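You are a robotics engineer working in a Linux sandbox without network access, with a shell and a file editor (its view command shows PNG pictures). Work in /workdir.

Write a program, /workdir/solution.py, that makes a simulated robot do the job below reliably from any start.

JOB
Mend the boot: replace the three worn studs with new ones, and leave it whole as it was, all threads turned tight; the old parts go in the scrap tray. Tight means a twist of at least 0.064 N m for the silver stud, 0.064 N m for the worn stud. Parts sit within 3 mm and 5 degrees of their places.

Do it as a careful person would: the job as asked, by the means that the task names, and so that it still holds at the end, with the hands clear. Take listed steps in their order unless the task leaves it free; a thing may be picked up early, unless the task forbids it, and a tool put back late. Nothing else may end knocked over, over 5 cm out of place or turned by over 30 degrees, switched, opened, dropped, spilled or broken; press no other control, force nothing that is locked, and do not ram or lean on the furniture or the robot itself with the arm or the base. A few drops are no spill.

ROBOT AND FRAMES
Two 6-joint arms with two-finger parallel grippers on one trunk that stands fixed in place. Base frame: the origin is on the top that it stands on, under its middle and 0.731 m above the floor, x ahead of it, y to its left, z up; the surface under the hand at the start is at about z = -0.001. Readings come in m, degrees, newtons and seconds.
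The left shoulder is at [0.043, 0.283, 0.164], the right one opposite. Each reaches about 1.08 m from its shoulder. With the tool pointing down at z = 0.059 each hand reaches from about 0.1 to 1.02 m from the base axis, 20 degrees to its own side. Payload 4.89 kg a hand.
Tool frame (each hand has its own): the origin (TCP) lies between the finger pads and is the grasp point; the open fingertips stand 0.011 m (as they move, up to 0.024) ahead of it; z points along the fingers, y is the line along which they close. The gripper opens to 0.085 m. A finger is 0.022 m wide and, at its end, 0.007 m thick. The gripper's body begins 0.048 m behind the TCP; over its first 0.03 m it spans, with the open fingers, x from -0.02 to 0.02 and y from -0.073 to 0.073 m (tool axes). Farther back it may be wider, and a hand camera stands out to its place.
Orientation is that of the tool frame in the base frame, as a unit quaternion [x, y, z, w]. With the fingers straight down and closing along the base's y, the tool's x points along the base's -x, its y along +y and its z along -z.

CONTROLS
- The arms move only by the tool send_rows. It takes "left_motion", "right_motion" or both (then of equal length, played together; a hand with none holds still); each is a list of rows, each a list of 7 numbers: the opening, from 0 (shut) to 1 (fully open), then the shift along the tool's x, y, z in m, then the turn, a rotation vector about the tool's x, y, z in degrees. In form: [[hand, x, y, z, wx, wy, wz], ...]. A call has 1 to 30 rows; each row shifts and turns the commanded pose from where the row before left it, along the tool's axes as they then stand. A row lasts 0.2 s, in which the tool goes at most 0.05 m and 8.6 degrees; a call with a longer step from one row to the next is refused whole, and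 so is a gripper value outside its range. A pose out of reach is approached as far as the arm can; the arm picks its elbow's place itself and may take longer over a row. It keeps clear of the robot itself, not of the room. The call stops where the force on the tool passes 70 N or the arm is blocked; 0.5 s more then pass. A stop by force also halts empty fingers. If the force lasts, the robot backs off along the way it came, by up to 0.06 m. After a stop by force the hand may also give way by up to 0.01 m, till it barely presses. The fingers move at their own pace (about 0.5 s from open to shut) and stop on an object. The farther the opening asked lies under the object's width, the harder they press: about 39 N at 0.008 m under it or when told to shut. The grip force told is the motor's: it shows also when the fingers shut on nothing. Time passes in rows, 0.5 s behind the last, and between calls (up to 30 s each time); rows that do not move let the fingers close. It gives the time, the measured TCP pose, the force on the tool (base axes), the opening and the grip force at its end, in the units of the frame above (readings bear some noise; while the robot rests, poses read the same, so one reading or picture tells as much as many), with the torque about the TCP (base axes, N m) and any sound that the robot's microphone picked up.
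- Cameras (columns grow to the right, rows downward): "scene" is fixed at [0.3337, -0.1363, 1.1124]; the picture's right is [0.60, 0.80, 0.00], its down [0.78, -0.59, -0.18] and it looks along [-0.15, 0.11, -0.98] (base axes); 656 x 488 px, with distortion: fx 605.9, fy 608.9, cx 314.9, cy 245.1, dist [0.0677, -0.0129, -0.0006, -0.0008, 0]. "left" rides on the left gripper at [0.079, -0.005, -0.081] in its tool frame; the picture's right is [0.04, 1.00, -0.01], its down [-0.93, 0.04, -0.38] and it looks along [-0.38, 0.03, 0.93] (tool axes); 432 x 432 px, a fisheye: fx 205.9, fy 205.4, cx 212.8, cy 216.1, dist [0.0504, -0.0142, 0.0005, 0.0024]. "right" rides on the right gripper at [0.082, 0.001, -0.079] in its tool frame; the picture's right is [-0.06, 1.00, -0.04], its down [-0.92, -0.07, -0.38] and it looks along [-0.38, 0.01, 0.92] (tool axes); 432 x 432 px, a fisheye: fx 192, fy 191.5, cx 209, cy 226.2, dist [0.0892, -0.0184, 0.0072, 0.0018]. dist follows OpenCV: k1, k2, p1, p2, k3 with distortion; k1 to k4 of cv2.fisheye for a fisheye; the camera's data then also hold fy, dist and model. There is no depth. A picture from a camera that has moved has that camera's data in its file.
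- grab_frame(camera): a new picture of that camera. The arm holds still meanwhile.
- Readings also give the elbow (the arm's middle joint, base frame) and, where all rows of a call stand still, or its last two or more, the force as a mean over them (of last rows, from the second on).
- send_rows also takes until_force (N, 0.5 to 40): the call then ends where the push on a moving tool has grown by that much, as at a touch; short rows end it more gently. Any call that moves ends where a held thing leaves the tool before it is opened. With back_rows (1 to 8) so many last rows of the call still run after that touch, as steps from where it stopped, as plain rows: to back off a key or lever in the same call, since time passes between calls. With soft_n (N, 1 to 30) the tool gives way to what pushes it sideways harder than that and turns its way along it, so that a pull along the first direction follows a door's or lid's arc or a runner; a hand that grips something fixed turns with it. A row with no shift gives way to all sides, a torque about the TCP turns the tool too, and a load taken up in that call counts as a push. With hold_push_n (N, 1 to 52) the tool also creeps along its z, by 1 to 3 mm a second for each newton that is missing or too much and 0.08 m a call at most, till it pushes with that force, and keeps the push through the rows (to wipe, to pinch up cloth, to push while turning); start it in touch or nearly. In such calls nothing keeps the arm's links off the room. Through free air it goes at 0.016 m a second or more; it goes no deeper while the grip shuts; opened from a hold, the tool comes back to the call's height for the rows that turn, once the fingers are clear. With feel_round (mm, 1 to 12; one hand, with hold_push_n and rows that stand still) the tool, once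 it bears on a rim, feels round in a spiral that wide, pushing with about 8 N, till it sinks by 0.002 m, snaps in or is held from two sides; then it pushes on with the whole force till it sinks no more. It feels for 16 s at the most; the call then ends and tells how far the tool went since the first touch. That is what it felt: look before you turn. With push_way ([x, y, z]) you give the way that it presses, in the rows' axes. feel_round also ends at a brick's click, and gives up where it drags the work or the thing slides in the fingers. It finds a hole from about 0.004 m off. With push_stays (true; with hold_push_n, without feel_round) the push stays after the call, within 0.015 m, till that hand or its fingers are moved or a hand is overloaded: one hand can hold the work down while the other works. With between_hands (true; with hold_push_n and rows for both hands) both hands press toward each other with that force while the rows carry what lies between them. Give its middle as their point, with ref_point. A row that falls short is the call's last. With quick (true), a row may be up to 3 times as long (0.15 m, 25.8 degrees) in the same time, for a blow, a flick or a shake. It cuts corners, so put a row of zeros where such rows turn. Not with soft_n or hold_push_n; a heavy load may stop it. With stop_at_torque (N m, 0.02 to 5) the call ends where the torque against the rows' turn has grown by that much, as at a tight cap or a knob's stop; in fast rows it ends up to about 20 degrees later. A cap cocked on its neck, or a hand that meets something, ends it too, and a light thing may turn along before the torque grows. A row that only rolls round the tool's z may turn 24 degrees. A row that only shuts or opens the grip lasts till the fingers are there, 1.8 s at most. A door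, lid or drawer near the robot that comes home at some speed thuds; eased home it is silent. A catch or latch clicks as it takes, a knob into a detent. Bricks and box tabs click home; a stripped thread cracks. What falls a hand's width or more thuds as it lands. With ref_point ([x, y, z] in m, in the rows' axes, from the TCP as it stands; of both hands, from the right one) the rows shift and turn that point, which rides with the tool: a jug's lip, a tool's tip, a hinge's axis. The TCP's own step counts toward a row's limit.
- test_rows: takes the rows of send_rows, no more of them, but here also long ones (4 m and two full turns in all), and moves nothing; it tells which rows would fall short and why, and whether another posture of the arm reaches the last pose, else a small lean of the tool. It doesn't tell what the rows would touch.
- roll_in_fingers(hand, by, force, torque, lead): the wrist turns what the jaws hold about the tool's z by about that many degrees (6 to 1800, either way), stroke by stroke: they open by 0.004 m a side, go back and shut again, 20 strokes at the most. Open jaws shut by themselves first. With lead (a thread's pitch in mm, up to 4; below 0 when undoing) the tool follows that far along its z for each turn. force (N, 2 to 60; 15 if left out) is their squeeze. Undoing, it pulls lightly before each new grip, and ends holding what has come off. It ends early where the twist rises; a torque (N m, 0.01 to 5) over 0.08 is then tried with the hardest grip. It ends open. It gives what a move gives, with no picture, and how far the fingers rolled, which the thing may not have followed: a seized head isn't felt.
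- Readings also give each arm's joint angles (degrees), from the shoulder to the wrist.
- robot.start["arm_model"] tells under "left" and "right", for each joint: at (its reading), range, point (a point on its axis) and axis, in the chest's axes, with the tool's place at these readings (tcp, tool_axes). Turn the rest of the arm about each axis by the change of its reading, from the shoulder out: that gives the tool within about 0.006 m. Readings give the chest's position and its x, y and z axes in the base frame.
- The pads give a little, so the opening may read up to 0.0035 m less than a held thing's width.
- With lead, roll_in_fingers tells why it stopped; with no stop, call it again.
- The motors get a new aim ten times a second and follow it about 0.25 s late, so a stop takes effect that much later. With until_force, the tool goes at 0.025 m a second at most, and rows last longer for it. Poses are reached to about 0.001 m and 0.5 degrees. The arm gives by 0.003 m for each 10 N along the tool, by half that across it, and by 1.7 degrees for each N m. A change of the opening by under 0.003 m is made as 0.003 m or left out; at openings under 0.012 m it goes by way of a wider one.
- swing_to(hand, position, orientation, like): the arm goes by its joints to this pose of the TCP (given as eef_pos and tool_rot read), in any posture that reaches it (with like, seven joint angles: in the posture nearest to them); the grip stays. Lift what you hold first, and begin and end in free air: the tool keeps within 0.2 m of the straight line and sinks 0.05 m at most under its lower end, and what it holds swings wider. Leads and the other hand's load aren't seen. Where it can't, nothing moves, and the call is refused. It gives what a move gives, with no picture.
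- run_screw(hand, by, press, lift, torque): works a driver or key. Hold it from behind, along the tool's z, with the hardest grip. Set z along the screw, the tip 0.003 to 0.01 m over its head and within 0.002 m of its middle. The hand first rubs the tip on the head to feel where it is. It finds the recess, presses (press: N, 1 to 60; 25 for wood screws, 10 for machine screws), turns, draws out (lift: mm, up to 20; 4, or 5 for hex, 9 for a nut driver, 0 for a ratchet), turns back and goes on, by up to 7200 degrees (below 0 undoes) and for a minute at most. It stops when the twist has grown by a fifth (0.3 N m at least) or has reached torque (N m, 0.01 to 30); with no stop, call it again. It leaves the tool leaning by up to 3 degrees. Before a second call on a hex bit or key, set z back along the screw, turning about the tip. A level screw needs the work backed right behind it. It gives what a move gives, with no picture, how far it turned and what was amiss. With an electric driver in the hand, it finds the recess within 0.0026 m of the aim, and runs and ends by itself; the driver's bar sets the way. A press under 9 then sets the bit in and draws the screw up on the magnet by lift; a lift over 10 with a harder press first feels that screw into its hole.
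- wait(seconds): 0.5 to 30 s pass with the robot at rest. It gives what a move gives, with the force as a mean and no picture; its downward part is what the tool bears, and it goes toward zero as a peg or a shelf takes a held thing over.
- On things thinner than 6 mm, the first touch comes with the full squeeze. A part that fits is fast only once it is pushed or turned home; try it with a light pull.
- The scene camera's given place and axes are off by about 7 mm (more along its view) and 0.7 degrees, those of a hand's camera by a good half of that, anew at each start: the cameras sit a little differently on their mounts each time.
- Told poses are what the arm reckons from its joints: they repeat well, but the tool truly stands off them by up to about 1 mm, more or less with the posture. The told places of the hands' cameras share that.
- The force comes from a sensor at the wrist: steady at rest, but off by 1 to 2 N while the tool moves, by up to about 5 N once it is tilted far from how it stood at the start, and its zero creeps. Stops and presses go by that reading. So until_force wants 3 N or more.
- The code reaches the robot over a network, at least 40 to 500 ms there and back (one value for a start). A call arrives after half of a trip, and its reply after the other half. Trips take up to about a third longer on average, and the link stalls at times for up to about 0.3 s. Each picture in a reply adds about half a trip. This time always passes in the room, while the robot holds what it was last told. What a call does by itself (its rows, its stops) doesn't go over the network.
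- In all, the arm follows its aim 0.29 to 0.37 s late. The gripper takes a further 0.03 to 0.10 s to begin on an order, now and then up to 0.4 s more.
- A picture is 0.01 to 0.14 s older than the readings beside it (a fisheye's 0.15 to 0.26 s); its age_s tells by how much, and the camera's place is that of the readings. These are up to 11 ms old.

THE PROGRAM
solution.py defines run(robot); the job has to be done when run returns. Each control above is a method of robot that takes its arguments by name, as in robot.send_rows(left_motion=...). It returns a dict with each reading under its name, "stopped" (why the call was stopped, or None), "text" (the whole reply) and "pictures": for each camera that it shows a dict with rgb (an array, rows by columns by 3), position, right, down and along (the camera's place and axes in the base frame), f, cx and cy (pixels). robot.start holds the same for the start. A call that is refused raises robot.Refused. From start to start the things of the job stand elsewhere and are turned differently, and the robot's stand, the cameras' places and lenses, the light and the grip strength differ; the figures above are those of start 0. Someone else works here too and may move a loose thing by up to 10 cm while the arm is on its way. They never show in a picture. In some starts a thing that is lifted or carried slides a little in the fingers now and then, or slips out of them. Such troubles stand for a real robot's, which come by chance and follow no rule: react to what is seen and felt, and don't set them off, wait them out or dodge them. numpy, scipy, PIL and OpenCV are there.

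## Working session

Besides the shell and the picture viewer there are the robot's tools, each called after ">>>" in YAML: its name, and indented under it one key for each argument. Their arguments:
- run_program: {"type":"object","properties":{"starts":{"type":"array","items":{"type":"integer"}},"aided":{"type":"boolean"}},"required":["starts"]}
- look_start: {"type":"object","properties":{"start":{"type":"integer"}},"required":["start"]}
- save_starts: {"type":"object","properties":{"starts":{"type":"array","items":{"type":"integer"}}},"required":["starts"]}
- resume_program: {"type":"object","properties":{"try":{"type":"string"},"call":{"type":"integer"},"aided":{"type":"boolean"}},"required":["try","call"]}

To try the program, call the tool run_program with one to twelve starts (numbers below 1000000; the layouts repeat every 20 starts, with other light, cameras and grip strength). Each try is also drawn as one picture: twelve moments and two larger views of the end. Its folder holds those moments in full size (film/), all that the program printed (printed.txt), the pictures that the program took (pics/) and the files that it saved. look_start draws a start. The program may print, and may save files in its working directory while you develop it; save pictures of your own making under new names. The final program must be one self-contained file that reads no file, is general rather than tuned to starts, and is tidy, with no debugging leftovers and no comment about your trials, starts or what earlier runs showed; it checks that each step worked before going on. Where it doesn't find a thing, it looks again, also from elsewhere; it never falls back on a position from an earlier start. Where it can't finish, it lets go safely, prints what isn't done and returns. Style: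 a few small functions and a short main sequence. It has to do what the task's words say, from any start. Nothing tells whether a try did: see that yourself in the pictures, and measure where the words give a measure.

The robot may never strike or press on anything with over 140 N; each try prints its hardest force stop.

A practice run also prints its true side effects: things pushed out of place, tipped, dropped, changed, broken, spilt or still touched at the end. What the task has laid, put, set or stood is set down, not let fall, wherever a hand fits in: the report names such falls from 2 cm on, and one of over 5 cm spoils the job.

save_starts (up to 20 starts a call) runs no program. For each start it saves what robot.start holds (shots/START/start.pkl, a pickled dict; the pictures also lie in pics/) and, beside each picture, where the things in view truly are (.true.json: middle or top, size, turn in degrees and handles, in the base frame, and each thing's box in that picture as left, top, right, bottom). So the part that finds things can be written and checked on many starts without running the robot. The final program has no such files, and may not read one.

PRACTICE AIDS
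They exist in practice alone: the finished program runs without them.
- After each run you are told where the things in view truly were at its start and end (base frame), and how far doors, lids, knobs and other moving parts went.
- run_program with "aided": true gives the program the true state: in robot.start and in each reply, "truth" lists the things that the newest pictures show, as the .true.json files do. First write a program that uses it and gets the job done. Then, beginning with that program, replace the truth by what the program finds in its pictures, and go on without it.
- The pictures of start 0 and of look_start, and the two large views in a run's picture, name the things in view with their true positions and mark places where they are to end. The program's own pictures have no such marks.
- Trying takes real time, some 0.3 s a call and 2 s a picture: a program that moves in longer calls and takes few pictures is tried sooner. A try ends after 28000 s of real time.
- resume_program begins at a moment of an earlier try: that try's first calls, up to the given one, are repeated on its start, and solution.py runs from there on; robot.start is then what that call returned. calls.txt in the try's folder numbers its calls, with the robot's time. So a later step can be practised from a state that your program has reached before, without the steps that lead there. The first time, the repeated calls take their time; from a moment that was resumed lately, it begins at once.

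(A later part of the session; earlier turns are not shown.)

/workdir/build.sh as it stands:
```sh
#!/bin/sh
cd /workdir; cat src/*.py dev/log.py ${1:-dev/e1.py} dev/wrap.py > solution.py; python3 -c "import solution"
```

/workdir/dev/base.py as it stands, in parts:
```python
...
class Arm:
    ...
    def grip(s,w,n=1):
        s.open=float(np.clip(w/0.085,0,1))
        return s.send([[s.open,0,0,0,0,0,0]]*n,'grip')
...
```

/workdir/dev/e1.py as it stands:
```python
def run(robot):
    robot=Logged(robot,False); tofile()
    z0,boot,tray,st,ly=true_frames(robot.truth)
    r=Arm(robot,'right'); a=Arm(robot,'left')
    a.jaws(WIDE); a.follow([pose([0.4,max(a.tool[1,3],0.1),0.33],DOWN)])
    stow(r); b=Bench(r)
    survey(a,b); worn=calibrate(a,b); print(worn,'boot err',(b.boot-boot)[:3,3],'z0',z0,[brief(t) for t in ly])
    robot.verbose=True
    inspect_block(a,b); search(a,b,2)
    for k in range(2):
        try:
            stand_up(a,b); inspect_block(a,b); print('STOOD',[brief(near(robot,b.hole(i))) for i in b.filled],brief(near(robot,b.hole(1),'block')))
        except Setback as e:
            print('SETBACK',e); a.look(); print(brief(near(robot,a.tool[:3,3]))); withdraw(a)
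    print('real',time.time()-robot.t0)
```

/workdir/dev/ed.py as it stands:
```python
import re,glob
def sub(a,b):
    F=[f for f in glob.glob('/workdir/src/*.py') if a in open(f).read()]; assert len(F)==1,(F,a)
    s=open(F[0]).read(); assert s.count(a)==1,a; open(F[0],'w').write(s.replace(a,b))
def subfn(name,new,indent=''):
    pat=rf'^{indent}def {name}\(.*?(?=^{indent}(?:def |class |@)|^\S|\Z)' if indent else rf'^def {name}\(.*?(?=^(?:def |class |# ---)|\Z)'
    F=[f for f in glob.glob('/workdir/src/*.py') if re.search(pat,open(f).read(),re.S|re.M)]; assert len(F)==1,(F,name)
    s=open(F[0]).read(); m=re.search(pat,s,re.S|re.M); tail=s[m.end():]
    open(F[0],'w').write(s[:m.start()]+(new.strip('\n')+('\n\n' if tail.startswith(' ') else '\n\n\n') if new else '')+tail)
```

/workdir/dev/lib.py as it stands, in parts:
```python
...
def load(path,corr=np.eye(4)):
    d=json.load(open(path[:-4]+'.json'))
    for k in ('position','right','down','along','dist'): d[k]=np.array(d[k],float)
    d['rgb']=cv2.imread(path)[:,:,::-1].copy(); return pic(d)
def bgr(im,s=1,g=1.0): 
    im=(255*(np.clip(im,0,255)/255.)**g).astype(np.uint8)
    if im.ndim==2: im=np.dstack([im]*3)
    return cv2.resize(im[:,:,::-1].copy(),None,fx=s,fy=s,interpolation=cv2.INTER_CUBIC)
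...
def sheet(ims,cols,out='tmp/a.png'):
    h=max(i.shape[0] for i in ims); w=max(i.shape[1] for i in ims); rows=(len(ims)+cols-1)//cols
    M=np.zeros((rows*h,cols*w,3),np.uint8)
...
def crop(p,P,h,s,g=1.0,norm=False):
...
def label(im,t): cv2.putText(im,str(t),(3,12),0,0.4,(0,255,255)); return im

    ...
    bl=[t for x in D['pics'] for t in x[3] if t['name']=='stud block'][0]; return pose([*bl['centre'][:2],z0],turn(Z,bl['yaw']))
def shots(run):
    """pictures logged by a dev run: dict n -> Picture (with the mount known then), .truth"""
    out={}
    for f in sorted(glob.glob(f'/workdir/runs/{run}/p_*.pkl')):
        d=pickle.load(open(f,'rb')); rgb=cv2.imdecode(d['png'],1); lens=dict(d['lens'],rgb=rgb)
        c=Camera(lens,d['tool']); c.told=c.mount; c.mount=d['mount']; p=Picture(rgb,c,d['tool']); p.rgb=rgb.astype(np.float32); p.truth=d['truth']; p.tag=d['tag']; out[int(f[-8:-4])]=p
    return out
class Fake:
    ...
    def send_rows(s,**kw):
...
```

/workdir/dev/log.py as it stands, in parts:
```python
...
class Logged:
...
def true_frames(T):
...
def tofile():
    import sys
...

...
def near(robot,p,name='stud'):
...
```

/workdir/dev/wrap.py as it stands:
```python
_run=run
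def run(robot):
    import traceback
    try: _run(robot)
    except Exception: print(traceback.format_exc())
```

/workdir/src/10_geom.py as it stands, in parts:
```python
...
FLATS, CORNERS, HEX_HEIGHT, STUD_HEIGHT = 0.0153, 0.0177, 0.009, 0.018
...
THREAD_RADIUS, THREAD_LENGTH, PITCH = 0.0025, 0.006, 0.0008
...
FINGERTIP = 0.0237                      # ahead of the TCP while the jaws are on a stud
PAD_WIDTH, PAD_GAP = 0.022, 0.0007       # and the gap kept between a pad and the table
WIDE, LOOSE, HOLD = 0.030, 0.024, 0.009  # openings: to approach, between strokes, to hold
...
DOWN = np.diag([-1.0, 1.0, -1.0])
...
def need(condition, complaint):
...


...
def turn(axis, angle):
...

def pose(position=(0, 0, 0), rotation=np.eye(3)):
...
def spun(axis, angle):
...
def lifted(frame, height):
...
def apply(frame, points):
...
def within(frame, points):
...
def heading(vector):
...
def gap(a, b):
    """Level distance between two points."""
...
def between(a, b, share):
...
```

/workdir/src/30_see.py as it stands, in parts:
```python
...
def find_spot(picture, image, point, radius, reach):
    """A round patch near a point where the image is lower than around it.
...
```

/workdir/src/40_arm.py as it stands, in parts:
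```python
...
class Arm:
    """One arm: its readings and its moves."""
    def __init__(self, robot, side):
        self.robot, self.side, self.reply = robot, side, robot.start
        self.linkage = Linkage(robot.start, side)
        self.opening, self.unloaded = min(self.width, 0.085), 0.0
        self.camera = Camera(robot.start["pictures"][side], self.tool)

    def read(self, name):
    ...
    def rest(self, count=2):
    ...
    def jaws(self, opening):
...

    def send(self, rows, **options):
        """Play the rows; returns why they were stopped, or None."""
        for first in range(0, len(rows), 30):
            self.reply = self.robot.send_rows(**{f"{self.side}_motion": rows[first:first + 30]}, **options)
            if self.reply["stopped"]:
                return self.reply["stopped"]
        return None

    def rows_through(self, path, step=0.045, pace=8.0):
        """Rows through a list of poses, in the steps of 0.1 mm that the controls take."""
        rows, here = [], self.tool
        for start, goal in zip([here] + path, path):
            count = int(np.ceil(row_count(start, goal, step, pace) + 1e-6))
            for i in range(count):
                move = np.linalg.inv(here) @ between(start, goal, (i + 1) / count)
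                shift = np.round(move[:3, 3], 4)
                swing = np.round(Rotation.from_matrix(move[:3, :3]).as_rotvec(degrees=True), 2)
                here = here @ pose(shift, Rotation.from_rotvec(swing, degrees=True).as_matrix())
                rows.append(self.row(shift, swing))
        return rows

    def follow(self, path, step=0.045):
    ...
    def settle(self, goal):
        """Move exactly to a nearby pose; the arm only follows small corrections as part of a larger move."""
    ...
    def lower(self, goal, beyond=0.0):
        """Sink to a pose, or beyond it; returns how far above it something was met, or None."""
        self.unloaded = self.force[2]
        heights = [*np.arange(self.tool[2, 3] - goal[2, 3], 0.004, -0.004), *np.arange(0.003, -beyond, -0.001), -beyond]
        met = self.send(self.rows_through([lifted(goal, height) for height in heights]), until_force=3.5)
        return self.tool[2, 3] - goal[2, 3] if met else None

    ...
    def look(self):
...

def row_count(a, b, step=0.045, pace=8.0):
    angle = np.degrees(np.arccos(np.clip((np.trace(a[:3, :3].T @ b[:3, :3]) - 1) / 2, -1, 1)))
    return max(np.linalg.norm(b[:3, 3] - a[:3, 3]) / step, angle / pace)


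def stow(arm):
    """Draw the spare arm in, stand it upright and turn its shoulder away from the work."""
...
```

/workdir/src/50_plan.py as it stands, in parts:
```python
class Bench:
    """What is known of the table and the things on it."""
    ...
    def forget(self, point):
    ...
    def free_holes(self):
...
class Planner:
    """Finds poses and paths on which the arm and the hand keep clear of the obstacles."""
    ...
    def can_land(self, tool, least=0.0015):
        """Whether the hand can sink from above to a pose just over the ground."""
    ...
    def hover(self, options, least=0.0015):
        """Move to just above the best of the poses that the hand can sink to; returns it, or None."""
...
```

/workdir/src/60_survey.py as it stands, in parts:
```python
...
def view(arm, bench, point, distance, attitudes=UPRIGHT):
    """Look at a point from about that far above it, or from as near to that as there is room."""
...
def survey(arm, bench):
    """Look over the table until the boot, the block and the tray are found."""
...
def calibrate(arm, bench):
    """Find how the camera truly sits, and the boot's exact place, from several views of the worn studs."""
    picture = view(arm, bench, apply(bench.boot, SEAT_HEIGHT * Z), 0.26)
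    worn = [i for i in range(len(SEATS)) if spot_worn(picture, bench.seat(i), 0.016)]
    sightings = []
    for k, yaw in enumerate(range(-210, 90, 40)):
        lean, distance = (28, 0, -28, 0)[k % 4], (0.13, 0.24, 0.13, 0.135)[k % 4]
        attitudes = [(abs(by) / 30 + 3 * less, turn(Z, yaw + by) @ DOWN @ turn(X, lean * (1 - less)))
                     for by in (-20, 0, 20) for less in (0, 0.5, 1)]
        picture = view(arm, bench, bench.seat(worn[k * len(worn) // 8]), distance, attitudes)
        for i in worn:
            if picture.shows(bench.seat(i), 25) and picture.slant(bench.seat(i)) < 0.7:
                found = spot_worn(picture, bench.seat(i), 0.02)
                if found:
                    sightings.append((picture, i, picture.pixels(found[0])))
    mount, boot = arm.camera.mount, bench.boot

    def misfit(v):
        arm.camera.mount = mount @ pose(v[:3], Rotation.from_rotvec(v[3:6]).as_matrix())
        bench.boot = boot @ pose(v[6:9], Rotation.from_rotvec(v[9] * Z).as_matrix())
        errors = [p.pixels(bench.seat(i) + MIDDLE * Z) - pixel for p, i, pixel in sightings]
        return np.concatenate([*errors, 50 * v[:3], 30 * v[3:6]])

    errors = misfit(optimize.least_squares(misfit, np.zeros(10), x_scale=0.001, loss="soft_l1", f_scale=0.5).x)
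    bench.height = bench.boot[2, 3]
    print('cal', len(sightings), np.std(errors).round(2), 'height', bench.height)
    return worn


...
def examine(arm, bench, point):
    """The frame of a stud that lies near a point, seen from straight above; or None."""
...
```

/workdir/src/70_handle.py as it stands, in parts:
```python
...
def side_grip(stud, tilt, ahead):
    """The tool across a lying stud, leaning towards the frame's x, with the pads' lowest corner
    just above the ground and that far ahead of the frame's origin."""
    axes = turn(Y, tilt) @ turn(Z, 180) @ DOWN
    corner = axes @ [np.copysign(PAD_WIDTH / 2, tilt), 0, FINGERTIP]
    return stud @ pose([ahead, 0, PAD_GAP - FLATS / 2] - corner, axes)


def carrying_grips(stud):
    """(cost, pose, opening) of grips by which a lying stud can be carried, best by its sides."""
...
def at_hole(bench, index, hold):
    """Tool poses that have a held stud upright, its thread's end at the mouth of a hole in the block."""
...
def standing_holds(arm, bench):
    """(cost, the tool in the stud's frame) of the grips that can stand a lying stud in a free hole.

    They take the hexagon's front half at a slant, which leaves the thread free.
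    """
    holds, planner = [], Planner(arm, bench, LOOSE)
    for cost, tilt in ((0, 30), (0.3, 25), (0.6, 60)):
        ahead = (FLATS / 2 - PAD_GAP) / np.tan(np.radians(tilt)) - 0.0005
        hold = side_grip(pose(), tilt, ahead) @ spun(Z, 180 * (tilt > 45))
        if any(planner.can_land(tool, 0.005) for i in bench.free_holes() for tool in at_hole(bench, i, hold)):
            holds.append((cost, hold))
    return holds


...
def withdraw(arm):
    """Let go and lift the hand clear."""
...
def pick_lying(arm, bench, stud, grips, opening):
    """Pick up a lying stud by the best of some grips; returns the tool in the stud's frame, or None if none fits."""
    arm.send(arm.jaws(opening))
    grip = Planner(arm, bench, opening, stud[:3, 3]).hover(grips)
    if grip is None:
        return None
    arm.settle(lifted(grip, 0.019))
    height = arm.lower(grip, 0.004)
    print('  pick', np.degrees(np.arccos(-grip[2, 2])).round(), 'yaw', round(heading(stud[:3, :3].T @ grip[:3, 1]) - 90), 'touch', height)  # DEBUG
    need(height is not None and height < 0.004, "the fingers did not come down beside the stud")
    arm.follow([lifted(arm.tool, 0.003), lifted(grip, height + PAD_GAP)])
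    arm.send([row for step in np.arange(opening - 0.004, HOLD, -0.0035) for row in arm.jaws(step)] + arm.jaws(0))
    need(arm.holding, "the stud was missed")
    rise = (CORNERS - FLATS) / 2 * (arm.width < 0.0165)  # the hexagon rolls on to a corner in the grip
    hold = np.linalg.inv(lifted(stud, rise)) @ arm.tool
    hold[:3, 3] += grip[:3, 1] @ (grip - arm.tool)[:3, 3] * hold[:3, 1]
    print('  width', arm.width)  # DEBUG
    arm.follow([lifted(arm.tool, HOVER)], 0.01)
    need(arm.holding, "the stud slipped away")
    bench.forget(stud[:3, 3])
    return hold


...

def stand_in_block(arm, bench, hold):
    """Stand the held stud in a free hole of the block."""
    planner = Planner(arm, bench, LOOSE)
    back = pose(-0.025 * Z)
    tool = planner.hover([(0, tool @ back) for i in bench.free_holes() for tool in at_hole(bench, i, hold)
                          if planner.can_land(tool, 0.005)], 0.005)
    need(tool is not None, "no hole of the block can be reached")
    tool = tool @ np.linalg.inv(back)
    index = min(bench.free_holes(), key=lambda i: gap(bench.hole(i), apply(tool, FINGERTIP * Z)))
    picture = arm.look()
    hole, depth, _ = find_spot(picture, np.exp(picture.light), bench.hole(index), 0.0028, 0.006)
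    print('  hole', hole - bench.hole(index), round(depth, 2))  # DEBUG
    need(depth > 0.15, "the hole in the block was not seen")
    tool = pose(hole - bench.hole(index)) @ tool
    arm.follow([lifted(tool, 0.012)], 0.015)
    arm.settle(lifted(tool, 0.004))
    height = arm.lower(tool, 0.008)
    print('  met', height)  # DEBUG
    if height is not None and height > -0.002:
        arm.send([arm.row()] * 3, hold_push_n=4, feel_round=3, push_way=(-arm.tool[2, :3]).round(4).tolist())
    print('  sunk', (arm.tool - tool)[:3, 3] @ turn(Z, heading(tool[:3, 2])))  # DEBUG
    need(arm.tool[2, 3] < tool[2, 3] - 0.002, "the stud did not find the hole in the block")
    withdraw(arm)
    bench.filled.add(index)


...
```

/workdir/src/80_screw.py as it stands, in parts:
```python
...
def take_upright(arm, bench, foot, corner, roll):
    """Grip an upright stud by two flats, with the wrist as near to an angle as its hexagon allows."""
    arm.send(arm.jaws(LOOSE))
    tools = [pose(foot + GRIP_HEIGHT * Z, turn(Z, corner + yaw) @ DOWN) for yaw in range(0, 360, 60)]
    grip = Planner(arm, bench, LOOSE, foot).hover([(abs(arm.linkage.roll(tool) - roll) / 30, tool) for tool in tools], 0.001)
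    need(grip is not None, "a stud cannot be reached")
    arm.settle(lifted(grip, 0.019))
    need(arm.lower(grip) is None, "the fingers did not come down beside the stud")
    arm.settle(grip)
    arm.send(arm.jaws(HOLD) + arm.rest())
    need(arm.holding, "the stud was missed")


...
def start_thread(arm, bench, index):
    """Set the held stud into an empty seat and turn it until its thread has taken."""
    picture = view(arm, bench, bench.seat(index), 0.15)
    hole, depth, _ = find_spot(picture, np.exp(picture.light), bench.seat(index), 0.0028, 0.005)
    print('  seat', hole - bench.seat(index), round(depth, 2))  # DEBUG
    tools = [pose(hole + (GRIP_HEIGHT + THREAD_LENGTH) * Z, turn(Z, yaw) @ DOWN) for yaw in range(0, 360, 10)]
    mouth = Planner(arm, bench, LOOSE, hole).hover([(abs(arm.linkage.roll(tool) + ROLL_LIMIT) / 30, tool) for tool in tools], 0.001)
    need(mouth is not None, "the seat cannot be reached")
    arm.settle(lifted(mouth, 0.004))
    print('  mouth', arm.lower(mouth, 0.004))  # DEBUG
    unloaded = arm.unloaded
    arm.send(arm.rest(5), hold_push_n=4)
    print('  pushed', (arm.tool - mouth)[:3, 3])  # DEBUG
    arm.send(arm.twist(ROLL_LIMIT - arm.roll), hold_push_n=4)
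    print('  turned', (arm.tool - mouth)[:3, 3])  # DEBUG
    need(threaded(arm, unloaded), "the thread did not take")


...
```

View /workdir/tmp/a.png

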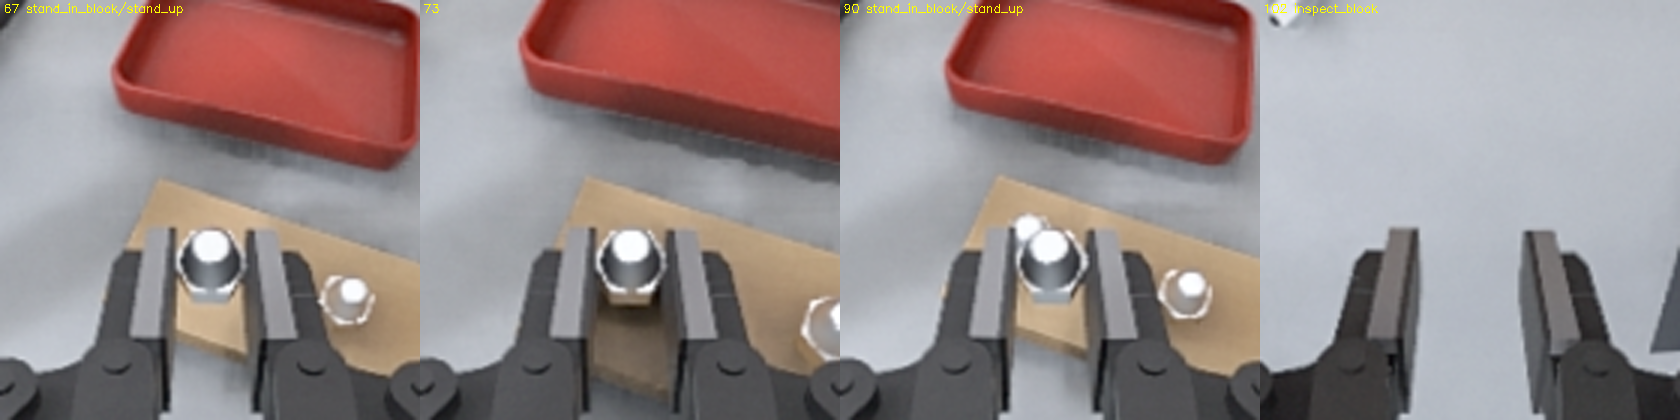

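```bash
cd /workdir && python3 - <<'E'
exec(open('dev/ed.py').read())
subfn('settle','','    ')
subfn('send','''
    def send(self, rows, **options):
        """Play the rows and keep track of the pose that they command; returns why they were stopped, or None."""
        for first in range(0, len(rows), 30):
            self.reply = self.robot.send_rows(**{f"{self.side}_motion": rows[first:first + 30]}, **options)
            stop = self.reply["stopped"] or ("out of reach" if "out of reach" in self.reply["text"] else None)
            for row in rows[first:first + 30]:
                self.aim = self.aim @ row_move(row)
            if stop or "hold_push_n" in options or gap(self.aim[:3, 3], self.tool[:3, 3]) > 0.003:
                self.aim = self.tool
            if stop:
                return stop
        return None
''','    ')
subfn('rows_through','''
    def rows_through(self, path, step=0.045):
        """Rows through a list of poses, in the steps of 0.1 mm that the controls take."""
        rows, here = [], self.aim
        for start, goal in zip([here] + path, path):
            count = int(np.ceil(row_count(start, goal, step) + 1e-6))
            for i in range(count):
                move = np.linalg.inv(here) @ between(start, goal, (i + 1) / count)
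                swing = Rotation.from_matrix(move[:3, :3]).as_rotvec(degrees=True)
                rows.append(self.row(np.round(move[:3, 3], 4), np.round(swing, 2)))
                here = here @ row_move(rows[-1])
        return rows
''','    ')
sub('''def row_count(a, b, step=0.045, pace=8.0):''','''def row_move(row):
    return pose(row[1:4], Rotation.from_rotvec(row[4:], degrees=True).as_matrix())


def row_count(a, b, step=0.045, pace=8.0):''')
sub("self.opening, self.unloaded = min(self.width, 0.085), 0.0","self.aim, self.opening, self.unloaded = self.tool, min(self.width, 0.085), 0.0")
sub("np.arange(self.tool[2, 3] - goal[2, 3], 0.004, -0.004)","np.arange(self.aim[2, 3] - goal[2, 3], 0.004, -0.004)")
sub("PAD_WIDTH, PAD_GAP = 0.022, 0.0007       # and the gap kept between a pad and the table","PAD_WIDTH = 0.022")
sub("[ahead, 0, PAD_GAP - FLATS / 2]","[ahead, 0, -FLATS / 2]")
sub("just above the ground and that far","on the ground and that far")
sub('''((0, 30), (0.3, 25), (0.6, 60)):
        ahead = (FLATS / 2 - PAD_GAP) / np.tan(np.radians(tilt)) - 0.0005''','''((0, 20), (0.1, 25), (0.3, 30), (0.3, 60)):
        ahead = PAD_WIDTH * np.cos(np.radians(tilt)) - (HEX_HEIGHT + THREAD_LENGTH) / 2''')
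sub('''    arm.settle(lifted(grip, 0.019))
    height =''','''    height =''')
sub('''    arm.follow([lifted(arm.tool, 0.003), lifted(grip, height + PAD_GAP)])
    arm.send([row for step in np.arange(opening - 0.004, HOLD, -0.0035) for row in arm.jaws(step)] + arm.jaws(0))
''','''    arm.send([row for step in np.arange(0.0125, opening - 0.003, 0.0038)[::-1] for row in arm.jaws(step)] + arm.rest())
''')
sub('''    hold = np.linalg.inv(lifted(stud, rise)) @ arm.tool
    hold[:3, 3] += grip[:3, 1] @ (grip - arm.tool)[:3, 3] * hold[:3, 1]
''','''    hold = np.linalg.inv(lifted(stud, rise)) @ grip
''')
sub('''    arm.settle(lifted(grip, 0.019))
''','')
sub('''    arm.settle(grip)
''','')
sub('''    arm.settle(lifted(mouth, 0.004))
''','')
subfn('stand_in_block','''
def stand_in_block(arm, bench, hold):
    """Stand the held stud in a free hole of the block."""
    tool = Planner(arm, bench, LOOSE).hover([(0, tool) for i in bench.free_holes() for tool in at_hole(bench, i, hold)], 0.005)
    need(tool is not None, "no hole of the block can be reached")
    index = min(bench.free_holes(), key=lambda i: gap(bench.hole(i), apply(tool, FINGERTIP * Z)))
    back = -0.022 * np.cross(np.cross(Z, tool[:3, 0]), Z) / np.hypot(*tool[:2, 0])
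    arm.follow([pose(back + 0.008 * Z) @ tool], 0.015)
    picture = arm.look()
    hole, depth, _ = find_spot(picture, np.exp(picture.light), bench.hole(index), 0.0028, 0.005)
    print('  hole', hole - bench.hole(index), round(depth, 2), 'tilt', np.degrees(np.arccos(-tool[2, 2])).round())  # DEBUG
    need(depth > 0.15, "the hole in the block was not seen")
    tool = pose(hole - bench.hole(index)) @ tool
    arm.follow([lifted(tool, 0.006)], 0.015)
    R = turn(Z, heading(-back))
    for d in [(0,0)]+[(r*np.cos(t),r*np.sin(t)) for r in (0.001,0.002) for t in np.arange(0,6.2,np.pi/3)]+[(0,0)]:
        here = pose(R @ [*d, 0]) @ tool
        arm.follow([lifted(arm.aim, tool[2, 3] + 0.003 - arm.aim[2, 3]), lifted(here, 0.003)])
        height = arm.lower(here, 0.005)
        print('  hop', np.round(np.array(d)*1000,1), ((arm.tool - tool)[:3, 3] @ R*1000).round(1))  # DEBUG
    arm.look()
    need(arm.tool[2, 3] < tool[2, 3] - 0.0015, "the stud did not find the hole in the block")
    withdraw(arm)
    bench.filled.add(index)
''')
E
sed -i 's/for k in range(2):/for k in range(1):/' dev/e1.py
cat >> dev/log.py <<'E'
_send=Arm.send
def _send2(self,rows,**o):
    r=_send(self,rows,**o)
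    if getattr(self.robot,'verbose',0)==2: print('     err',((self.tool-self.aim)[:3,3]*1000).round(1))
    return r
Arm.send=_send2
E
sed -i 's/robot.verbose=True/robot.verbose=2/' dev/e1.py; ./build.sh
```

```text
(no output)
```

>>> run_program:
  starts: [2,0,6,18]
  aided: true

```text
start 2: the program ran to its end; ended at 102 s after 62 calls; force stops 0; side effects: none; picture: runs/022_start2/film.png
truly, at the start (base frame, m): silver stud middle [0.137, -0.179, 0.006], turned 25.0 degrees; silver stud middle [0.272, 0.164, 0.152], turned -91.0 degrees; silver stud middle [0.221, 0.038, 0.152], turned -91.0 degrees; silver stud middle [0.196, -0.208, 0.023], turned -155.0 degrees; silver stud middle [0.257, -0.276, 0.006], turned 9.0 degrees; silver stud middle [0.27, -0.022, 0.152], turned -91.0 degrees; worn stud middle [0.231, 0.164, 0.152], turned -91.0 degrees; worn stud middle [0.279, 0.037, 0.152], turned -91.0 degrees; worn stud middle [0.224, -0.022, 0.152], turned -91.0 degrees; scrap tray top [0.302, -0.155, 0.003], turned -85.0 degrees; rugby boot middle [0.251, 0.066, 0.072], turned -91.0 degrees
truly, at the end (base frame, m): silver stud middle [0.113, -0.123, 0.006], turned 93.0 degrees; silver stud middle [0.221, 0.038, 0.152], turned -91.0 degrees; silver stud middle [0.196, -0.208, 0.023], turned -155.0 degrees; silver stud middle [0.257, -0.276, 0.006], turned 9.0 degrees; worn stud middle [0.231, 0.164, 0.152], turned -91.0 degrees; stud block middle [0.196, -0.208, 0.008], turned -90.0 degrees; scrap tray middle [0.302, -0.155, 0.01], turned -85.0 degrees; rugby boot middle [0.251, 0.066, 0.072], turned -91.0 degrees

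start 0: the program ran to its end; ended at 186 s after 112 calls; force stops 0; side effects: none; picture: runs/022_start0/film.png
truly, at the start (base frame, m): silver stud middle [0.16, -0.243, 0.006], turned -74.0 degrees; silver stud middle [0.302, 0.173, 0.152], turned -87.0 degrees; silver stud middle [0.258, 0.045, 0.152], turned -87.0 degrees; silver stud middle [0.248, -0.186, 0.023], turned -38.0 degrees; silver stud middle [0.154, -0.125, 0.006], turned -16.0 degrees; silver stud middle [0.31, -0.013, 0.152], turned -87.0 degrees; worn stud middle [0.261, 0.171, 0.152], turned -87.0 degrees; worn stud middle [0.316, 0.047, 0.152], turned -87.0 degrees; worn stud middle [0.264, -0.015, 0.152], turned -87.0 degrees; scrap tray top [0.386, -0.136, 0.003], turned -119.0 degrees; rugby boot middle [0.286, 0.074, 0.072], turned -87.0 degrees
truly, at the end (base frame, m): silver stud middle [0.239, -0.236, 0.029], turned -10.0 degrees; silver stud middle [0.258, 0.045, 0.152], turned -87.0 degrees; silver stud middle [0.248, -0.186, 0.023], turned -38.0 degrees; silver stud middle [0.154, -0.125, 0.006], turned -16.0 degrees; silver stud middle [0.31, -0.013, 0.152], turned -87.0 degrees; worn stud middle [0.316, 0.047, 0.152], turned -87.0 degrees; worn stud middle [0.264, -0.015, 0.152], turned -87.0 degrees; scrap tray top [0.386, -0.136, 0.003], turned -119.0 degrees; stud block middle [0.248, -0.186, 0.008], turned -102.0 degrees; scrap tray middle [0.386, -0.136, 0.01], turned -119.0 degrees; rugby boot middle [0.286, 0.074, 0.072], turned -87.0 degrees

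start 6: the program ran to its end; ended at 180 s after 112 calls; force stops 0; side effects: none; picture: runs/022_start6/film.png
truly, at the start (base frame, m): silver stud middle [0.119, -0.007, 0.006], turned -16.0 degrees; silver stud middle [0.283, 0.17, 0.151], turned -95.0 degrees; silver stud middle [0.224, 0.049, 0.151], turned -95.0 degrees; silver stud middle [0.187, -0.181, 0.022], turned -10.0 degrees; silver stud middle [0.123, -0.243, 0.006], turned 151.0 degrees; silver stud middle [0.268, -0.015, 0.151], turned -95.0 degrees; worn stud middle [0.243, 0.174, 0.151], turned -95.0 degrees; worn stud middle [0.282, 0.044, 0.151], turned -95.0 degrees; worn stud middle [0.222, -0.011, 0.151], turned -95.0 degrees; scrap tray top [0.314, -0.206, 0.002], turned -84.0 degrees; rugby boot middle [0.255, 0.074, 0.072], turned -95.0 degrees; scrap tray middle [0.314, -0.206, 0.009], turned -84.0 degrees
truly, at the end (base frame, m): silver stud middle [0.201, -0.142, 0.028], turned -20.0 degrees; silver stud middle [0.283, 0.17, 0.151], turned -95.0 degrees; silver stud middle [0.186, -0.181, 0.022], turned -10.0 degrees; silver stud middle [0.123, -0.243, 0.006], turned 151.0 degrees; worn stud middle [0.243, 0.174, 0.151], turned -95.0 degrees; worn stud middle [0.222, -0.011, 0.151], turned -95.0 degrees; scrap tray top [0.314, -0.206, 0.002], turned -84.0 degrees; stud block middle [0.186, -0.181, 0.007], turned -106.0 degrees; scrap tray middle [0.314, -0.206, 0.009], turned -84.0 degrees; rugby boot middle [0.255, 0.074, 0.072], turned -95.0 degrees

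start 18: the program ran to its end; ended at 160 s after 82 calls; force stops 0; side effects: none; picture: runs/022_start18/film.png
truly, at the start (base frame, m): silver stud middle [0.204, -0.312, 0.0], turned 155.0 degrees; silver stud middle [0.308, 0.192, 0.145], turned -98.0 degrees; silver stud middle [0.241, 0.074, 0.145], turned -98.0 degrees; silver stud middle [0.186, -0.158, 0.016], turned -171.0 degrees; silver stud middle [0.133, 0.029, 0.0], turned 178.0 degrees; silver stud middle [0.281, 0.008, 0.145], turned -98.0 degrees; worn stud middle [0.268, 0.198, 0.145], turned -98.0 degrees; worn stud middle [0.299, 0.066, 0.145], turned -98.0 degrees; worn stud middle [0.236, 0.014, 0.145], turned -98.0 degrees; scrap tray top [0.326, -0.139, -0.004], turned -103.0 degrees
truly, at the end (base frame, m): silver stud middle [0.204, -0.312, 0.0], turned 155.0 degrees; silver stud middle [0.308, 0.192, 0.145], turned -98.0 degrees; silver stud middle [0.241, 0.074, 0.145], turned -98.0 degrees; silver stud middle [0.186, -0.158, 0.016], turned -171.0 degrees; silver stud middle [0.228, -0.192, 0.022], turned 19.0 degrees; silver stud middle [0.281, 0.008, 0.145], turned -98.0 degrees; worn stud middle [0.268, 0.198, 0.145], turned -98.0 degrees; worn stud middle [0.299, 0.066, 0.145], turned -98.0 degrees; worn stud middle [0.236, 0.014, 0.145], turned -98.0 degrees; scrap tray top [0.326, -0.139, -0.004], turned -103.0 degrees; stud block middle [0.186, -0.158, 0.001], turned -61.0 degrees; scrap tray middle [0.326, -0.139, 0.003], turned -103.0 degrees; rugby boot middle [0.274, 0.098, 0.066], turned -98.0 degrees
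```

```bash
cd /workdir && cat > dev/lg.sh <<'E'
#!/bin/sh
# short log
for d in runs/$1*; do echo "== $d"; sed -n '/boot err/,$p' $d/log.txt | grep -v '^  #.*j6=[-0-9.]*\( STOP\)\?$' | grep -v 'picture\|^     err' | cut -c1-${2:-260}; done
E
chmod +x dev/lg.sh; dev/lg.sh 022; grep -h '^     err' runs/022_start0/log.txt | sed 's/ *err//' | tr -s ' ' | tr '\n' ' '; grep picture runs/022_start*/log.txt | grep -v 'calib\|survey\|search'
```

```text
== runs/022_start0
[0, 3, 4] boot err [ 0.0002 -0.0004 -0.0006] z0 -0.001 [([0.16, -0.243, 0.006], -74.0, 90, [-0.001, 0.014]), ([0.154, -0.125, 0.006], -16.0, 90, [-0.001, 0.014])]
  block [0.   0.46 0.  ]
  examine [ 0.1528 -0.1256  0.0061] -16 0.74 0.01
  examine [ 0.1599 -0.2423  0.0061] -72 0.7 0.02
  examine [ 0.1601 -0.2421  0.0061] -76 0.73 0.0
  pick 0.0 yaw 0 touch 0.000978549566154712
  width 0.0177
  examine [ 0.16   -0.2596  0.0061] -91 0.75 0.01
  pick 20.0 yaw -180 touch 0.0010456128769463328
  width 0.0177
  hole [ 0.0021 -0.0035  0.    ] 0.36 tilt 70.0
  hop [0 0] [0.5 0.  0.7]
  hop [1. 0.] [ 0.6 -0.1  0.5]
  hop [0.5 0.9] [1.3 1.3 0.3]
  hop [-0.5  0.9] [-1.   0.6  0.7]
  hop [-1.  0.] [-1.1  0.5  0.6]
  hop [-0.5 -0.9] [-0.1 -1.3  0.7]
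  hop [ 0.5 -0.9] [ 0.4 -0.5  0.5]
  hop [2. 0.] [2.  0.2 0.4]
  hop [1.  1.7] [1.4 1.4 0.6]
  hop [-1.   1.7] [-0.8  1.4  0.5]
  hop [-2.  0.] [-2.1  0.1  0.5]
  hop [-1.  -1.7] [-0.8 -1.6  0.5]
  hop [ 1.  -1.7] [ 1.2 -1.7  0.4]
  hop [0 0] [-0.4 -0.   0.4]
SETBACK the stud did not find the hole in the block
([0.239, -0.236, 0.029], -10.0, 0, [0.017, 0.041])
real 153.3676769733429
== runs/022_start18
[0, 3, 4] boot err [-0.0003 -0.0004 -0.0002] z0 -0.008 [([0.204, -0.312, 0.0], 155.0, 90, [-0.008, 0.007]), ([0.133, 0.029, 0.0], 178.0, 90, [-0.008, 0.007])]
  block [0.  0.5 0. ]
  examine [ 0.2054 -0.3133 -0.0005] 156 0.69 0.05
  examine [ 0.1346  0.029  -0.0005] 178 0.63 0.04
  examine [ 0.1342  0.0291 -0.0005] 177 0.66 0.0
  pick 0.0 yaw 60 touch 0.00028481855162777736
  width 0.0216
  examine [ 0.1311  0.1304 -0.0005] -166 0.6 0.01
  pick 20.0 yaw -180 touch 0.0004518818624193906
  width 0.0177
  hole [ 0.0043 -0.0059 -0.    ] 0.11 tilt 70.0
SETBACK the hole in the block was not seen
([0.228, -0.192, 0.029], 20.0, 1, [0.017, 0.042])
real 125.33523154258728
== runs/022_start2
[0, 3, 4] boot err [ 0.0002 -0.0001 -0.0011] z0 -0.001 [([0.137, -0.179, 0.006], 25.0, 90, [-0.001, 0.014]), ([0.257, -0.276, 0.006], 9.0, 90, [-0.001, 0.014])]
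  block [0.   0.45 0.  ]
  examine [ 0.2551 -0.2757  0.0055] 10 0.7 0.02
  examine [ 0.1355 -0.1801  0.0055] 22 0.69 0.01
  examine [ 0.1354 -0.1798  0.0055] 26 0.7 0.0
  pick 20.0 yaw -180 touch 0.000998248487074721
SETBACK the stud was missed
([0.196, -0.208, 0.023], -155.0, 0, [0.011, 0.035])
real 78.40743851661682
== runs/022_start6
[0, 3, 4] boot err [-0.0005 -0.0004 -0.001 ] z0 -0.002 [([0.119, -0.007, 0.006], -16.0, 90, [-0.002, 0.013]), ([0.123, -0.243, 0.006], 151.0, 90, [-0.002, 0.013])]
  block [0.   0.45 0.  ]
  examine [ 0.1237 -0.2438  0.0047] 154 0.74 0.07
  examine [ 0.1167 -0.0064  0.0047] -18 0.69 0.04
  examine [ 0.1167 -0.0064  0.0047] -21 0.63 0.01
  pick 15.0 yaw 60 touch 0.001020934063487515
  width 0.0215
  examine [ 0.1    -0.1099  0.0047] -46 0.68 0.0
  pick 20.0 yaw -180 touch 0.0012274489534577736
  width 0.0175
  hole [ 0.0038 -0.0057 -0.    ] 0.22 tilt 70.0
  hop [0 0] [ 0.3 -0.2  0.7]
  hop [1. 0.] [ 0.7 -0.7  0.7]
  hop [0.5 0.9] [1.  1.1 0.6]
  hop [-0.5  0.9] [-0.4  1.   0.9]
  hop [-1.  0.] [-1.1  0.3  0.6]
  hop [-0.5 -0.9] [-0.7 -1.2  0.6]
  hop [ 0.5 -0.9] [ 0.4 -0.9  1. ]
  hop [2. 0.] [ 1.7 -0.3  0.7]
  hop [1.  1.7] [1.2 2.1 0.5]
  hop [-1.   1.7] [-1.7  1.5  0.7]
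  hop [-2.  0.] [-1.4  0.4  0.9]
  hop [-1.  -1.7] [-1.4 -2.   0.7]
  hop [ 1.  -1.7] [ 0.8 -2.2  0.6]
  hop [0 0] [0.7 0.5 0.8]
SETBACK the stud did not find the hole in the block
([0.201, -0.142, 0.028], -20.0, 1, [0.016, 0.04])
real 152.22928714752197
 [ 0.2 -0. 0.1]  [0.2 0. 0.3]  [ 0.2 -0.5 -0.4]  [ 0.1 -0.2 -0. ]  [ 0.5 0. -0.1]  [ 0.4 0. -0.2]  [ 0.4 0. -0.2]  [ 0.2 -0.1 -0.3]  [0. 0. 0.]  [-0.1 0. 0.3]  [-0.2 0.3 -0.1]  [0.2 0.3 0. ]  [0. 0. 0.]  [0. 0. 0.]  [0.2 0.2 0.1]  [-0. -0.2 -1. ]  [ 0.1 -0.1 -1. ]  [ 0.5 -0.1 -0.3]  [0. 0. 0.]  [0. 0. 0.3]  [-0.2 0.2 -0.5]  [-0.3 -0.4 0.1]  [-0.3 0.2 -0.1]  [-0.6 -0. 0.1]  [-0.5 0.1 -0.2]  [0. 0. 0.]  [ 0.6 -0.2 -0.5]  [0. 0. 0.]  [-0.6 -0.3 0.1]  [0. 0. 0.]  [ 0.6 0.1 -0.1]  [0. 0. 0.]  [-0.1 -0.7 -0.6]  [0. 0. 0.]  [-0.4 0.2 0.3]  [0. 0. 0.]  [-0.1 -0.4 -0.2]  [0. 0. 0.]  [ 0. -0.1 0. ]  [0. 0. 0.]  [-0.7 0.3 -0.1]  [0. 0. 0.]  [-0.1 0.4 0.1]  [0. 0. 0.]  [ 0. -0.3 -0.3]  [0. 0. 0.]  [-0.3 0.1 0.2]  [0. 0. 0.]  [-0.1 -0. -0.2]  [0. 0. 0.]  [ 0.3 -0.2 -0.1]  [0. 0. 0.]  [0. 0. 0.]  [-0.4 0.2 -0.2] runs/022_start0/log.txt:  #42 picture inspect_block
runs/022_start0/log.txt:  #54 picture examine/stand_up
runs/022_start0/log.txt:  #67 picture examine/stand_up
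runs/022_start0/log.txt:  #77 picture stand_in_block/stand_up
runs/022_start0/log.txt:  #108 picture stand_in_block/stand_up
runs/022_start0/log.txt:  #110 picture 
runs/022_start18/log.txt:  #42 picture inspect_block
runs/022_start18/log.txt:  #54 picture examine/stand_up
runs/022_start18/log.txt:  #68 picture examine/stand_up
runs/022_start18/log.txt:  #78 picture stand_in_block/stand_up
runs/022_start18/log.txt:  #80 picture 
runs/022_start2/log.txt:  #42 picture inspect_block
runs/022_start2/log.txt:  #54 picture examine/stand_up
runs/022_start2/log.txt:  #60 picture 
runs/022_start6/log.txt:  #42 picture inspect_block
runs/022_start6/log.txt:  #54 picture examine/stand_up
runs/022_start6/log.txt:  #67 picture examine/stand_up
runs/022_start6/log.txt:  #77 picture stand_in_block/stand_up
runs/022_start6/log.txt:  #108 picture stand_in_block/stand_up
runs/022_start6/log.txt:  #110 picture 
```

```bash
cd /workdir && cat > dev/v.py <<'E'
exec(open('dev/lib.py').read())
# usage: v.py RUN start:n start:n ...
h=int(os.environ.get('H',70)); ims=[]
for a in sys.argv[2:]:
    s,n=a.split(':'); p=shots(f'{sys.argv[1]}_start{s}',int(n))[int(n)]
    ims.append(label(crop(p,apply(p.tool,[float(os.environ.get('X',0.02)),0,0.03]),h,400/(2*h),0.7)[0] if h else bgr(p.rgb,1,0.8),f'{a} {p.tag}'))
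sheet(ims,4)
E
python3 - <<'E'
s=open('/workdir/dev/lib.py').read()
s=s.replace("def shots(run):","def shots(run,only=None):").replace("        d=pickle.load(open(f,'rb')); rgb=cv2.imdecode","        if only is not None and int(f[-8:-4])!=only: continue\n        d=pickle.load(open(f,'rb')); rgb=cv2.imdecode")
open('/workdir/dev/lib.py','w').write(s)
E
python3 dev/v.py 022 0:77 18:78 6:77 2:60; grep -A8 'pick 20' runs/022_start2/log.txt | cut -c1-250
```

```text
  pick 20.0 yaw -180 touch 0.000998248487074721
  #58 t=98.2/76 l5  p=[0.1456, -0.1749, 0.0252] F=[-0.32, -0.42, 1.25] Tz=-0.01 w=0.0121 gf=0.0 j6=-93.6
     err [0.1 0.  0.3]
SETBACK the stud was missed
  #60 picture 
([0.196, -0.208, 0.023], -155.0, 0, [0.011, 0.035])
  #61 t=100.6/78 l1  p=[0.1456, -0.1749, 0.0252] F=[-0.21, -0.41, 0.72] Tz=-0.01 w=0.024 gf=0.0 j6=-93.6
     err [0.1 0.  0.3]
  #62 t=102.0/78 l3  p=[0.1456, -0.1749, 0.0497] F=[0.0, -0.9, -0.3] Tz=-0.06 w=0.024 gf=0.0 j6=-93.6
```

View /workdir/tmp/a.png

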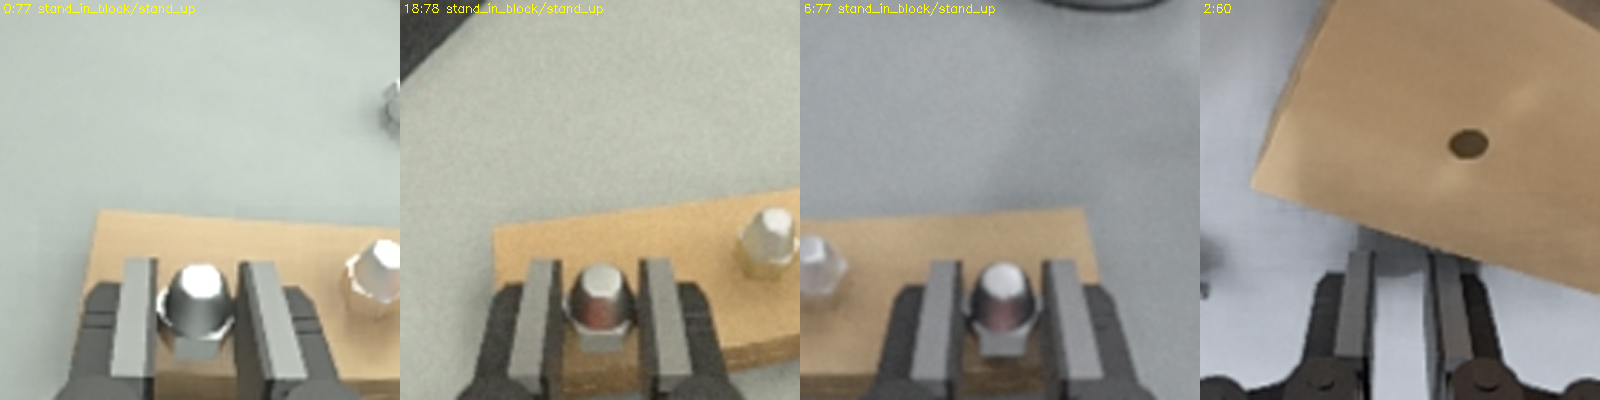

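```bash
cd /workdir && cat > dev/e3.py <<'E'
def run(robot):
    robot=Logged(robot,False); tofile()
    z0,boot,tray,st,ly=true_frames(robot.truth)
    r=Arm(robot,'right'); a=Arm(robot,'left')
    a.jaws(WIDE); a.follow([pose([0.4,max(a.tool[1,3],0.1),0.33],DOWN)])
    stow(r); b=Bench(r)
    survey(a,b); worn=calibrate(a,b); print(worn,'boot err',(b.boot-boot)[:3,3]); b.filled={1}
    pt=lambda t:np.array([*t['centre'][:2],b.height+FLATS/2])
    b.loose=[pt(t) for t in ly]
    def out(stud):
        for cost, grip, opening in sorted(carrying_grips(stud), key=lambda grip: grip[0]):
            if Planner(a, b, opening, stud[:3, 3]).can_land(grip):
                hold = pick_lying(a, b, stud, [(cost, grip)], opening)
                if hold is not None: break
        place=Planner(a,b,WIDE).hover([(0,pose([0.45,-0.02,b.height+FLATS/2],turn(Z,y))@hold) for y in (90,80,100)])
        a.lower(place,0.005); b.loose.append((place@np.linalg.inv(hold))[:3,3]); withdraw(a)
    out(examine(a,b,max(b.loose,key=lambda p:p[0])))
    rng=np.random.default_rng(int(z0*1e4+boot[0,3]*1e5)%1000)
    V=list(itertools.product((20,25,30,60),(0,0.0012),'ABC')); rng.shuffle(V)
    for tilt,off,how in V:
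        stud=examine(a,b,b.loose[-1])
        if stud is None: print('lost'); break
        ahead = PAD_WIDTH * np.cos(np.radians(tilt)) - 0.0075
        g=stud@pose(off*Y)@side_grip(pose(), tilt, ahead) @ spun(Z, 180 * (tilt > 45))
        a.send(a.jaws(LOOSE)); P=Planner(a,b,LOOSE,stud[:3,3])
        if P.hover([(0,g)]) is None: print('skip',tilt); out(stud); continue
        h=a.lower(g,0.004); W=[]
        for steps in {'A':[(0.0201,0.0163,0.0125)],'B':[(0.0135,)],'C':[(0.0195,),(0.0163,),(0.013,)]}[how]:
            a.send([r for o in steps for r in a.jaws(o)]+a.rest()); W.append(a.width)
        a.send(a.rows_through([lifted(g,0.012)],0.01)); ok=a.holding
        print('RES',tilt,off,how,'%.1f'%(h*1000),W,a.width,a.read('finger_force'),ok)
        if ok: a.lower(g,0.003)
        withdraw(a)
        if not ok:
            view(a,b,stud[:3,3],0.25); b.forget(stud[:3,3]); t=near(robot,stud[:3,3]); print('flung',within(stud,pt(t))); b.loose.append(pt(t))
    print('real',time.time()-robot.t0)
E
./build.sh dev/e3.py
```

```text
(no output)
```

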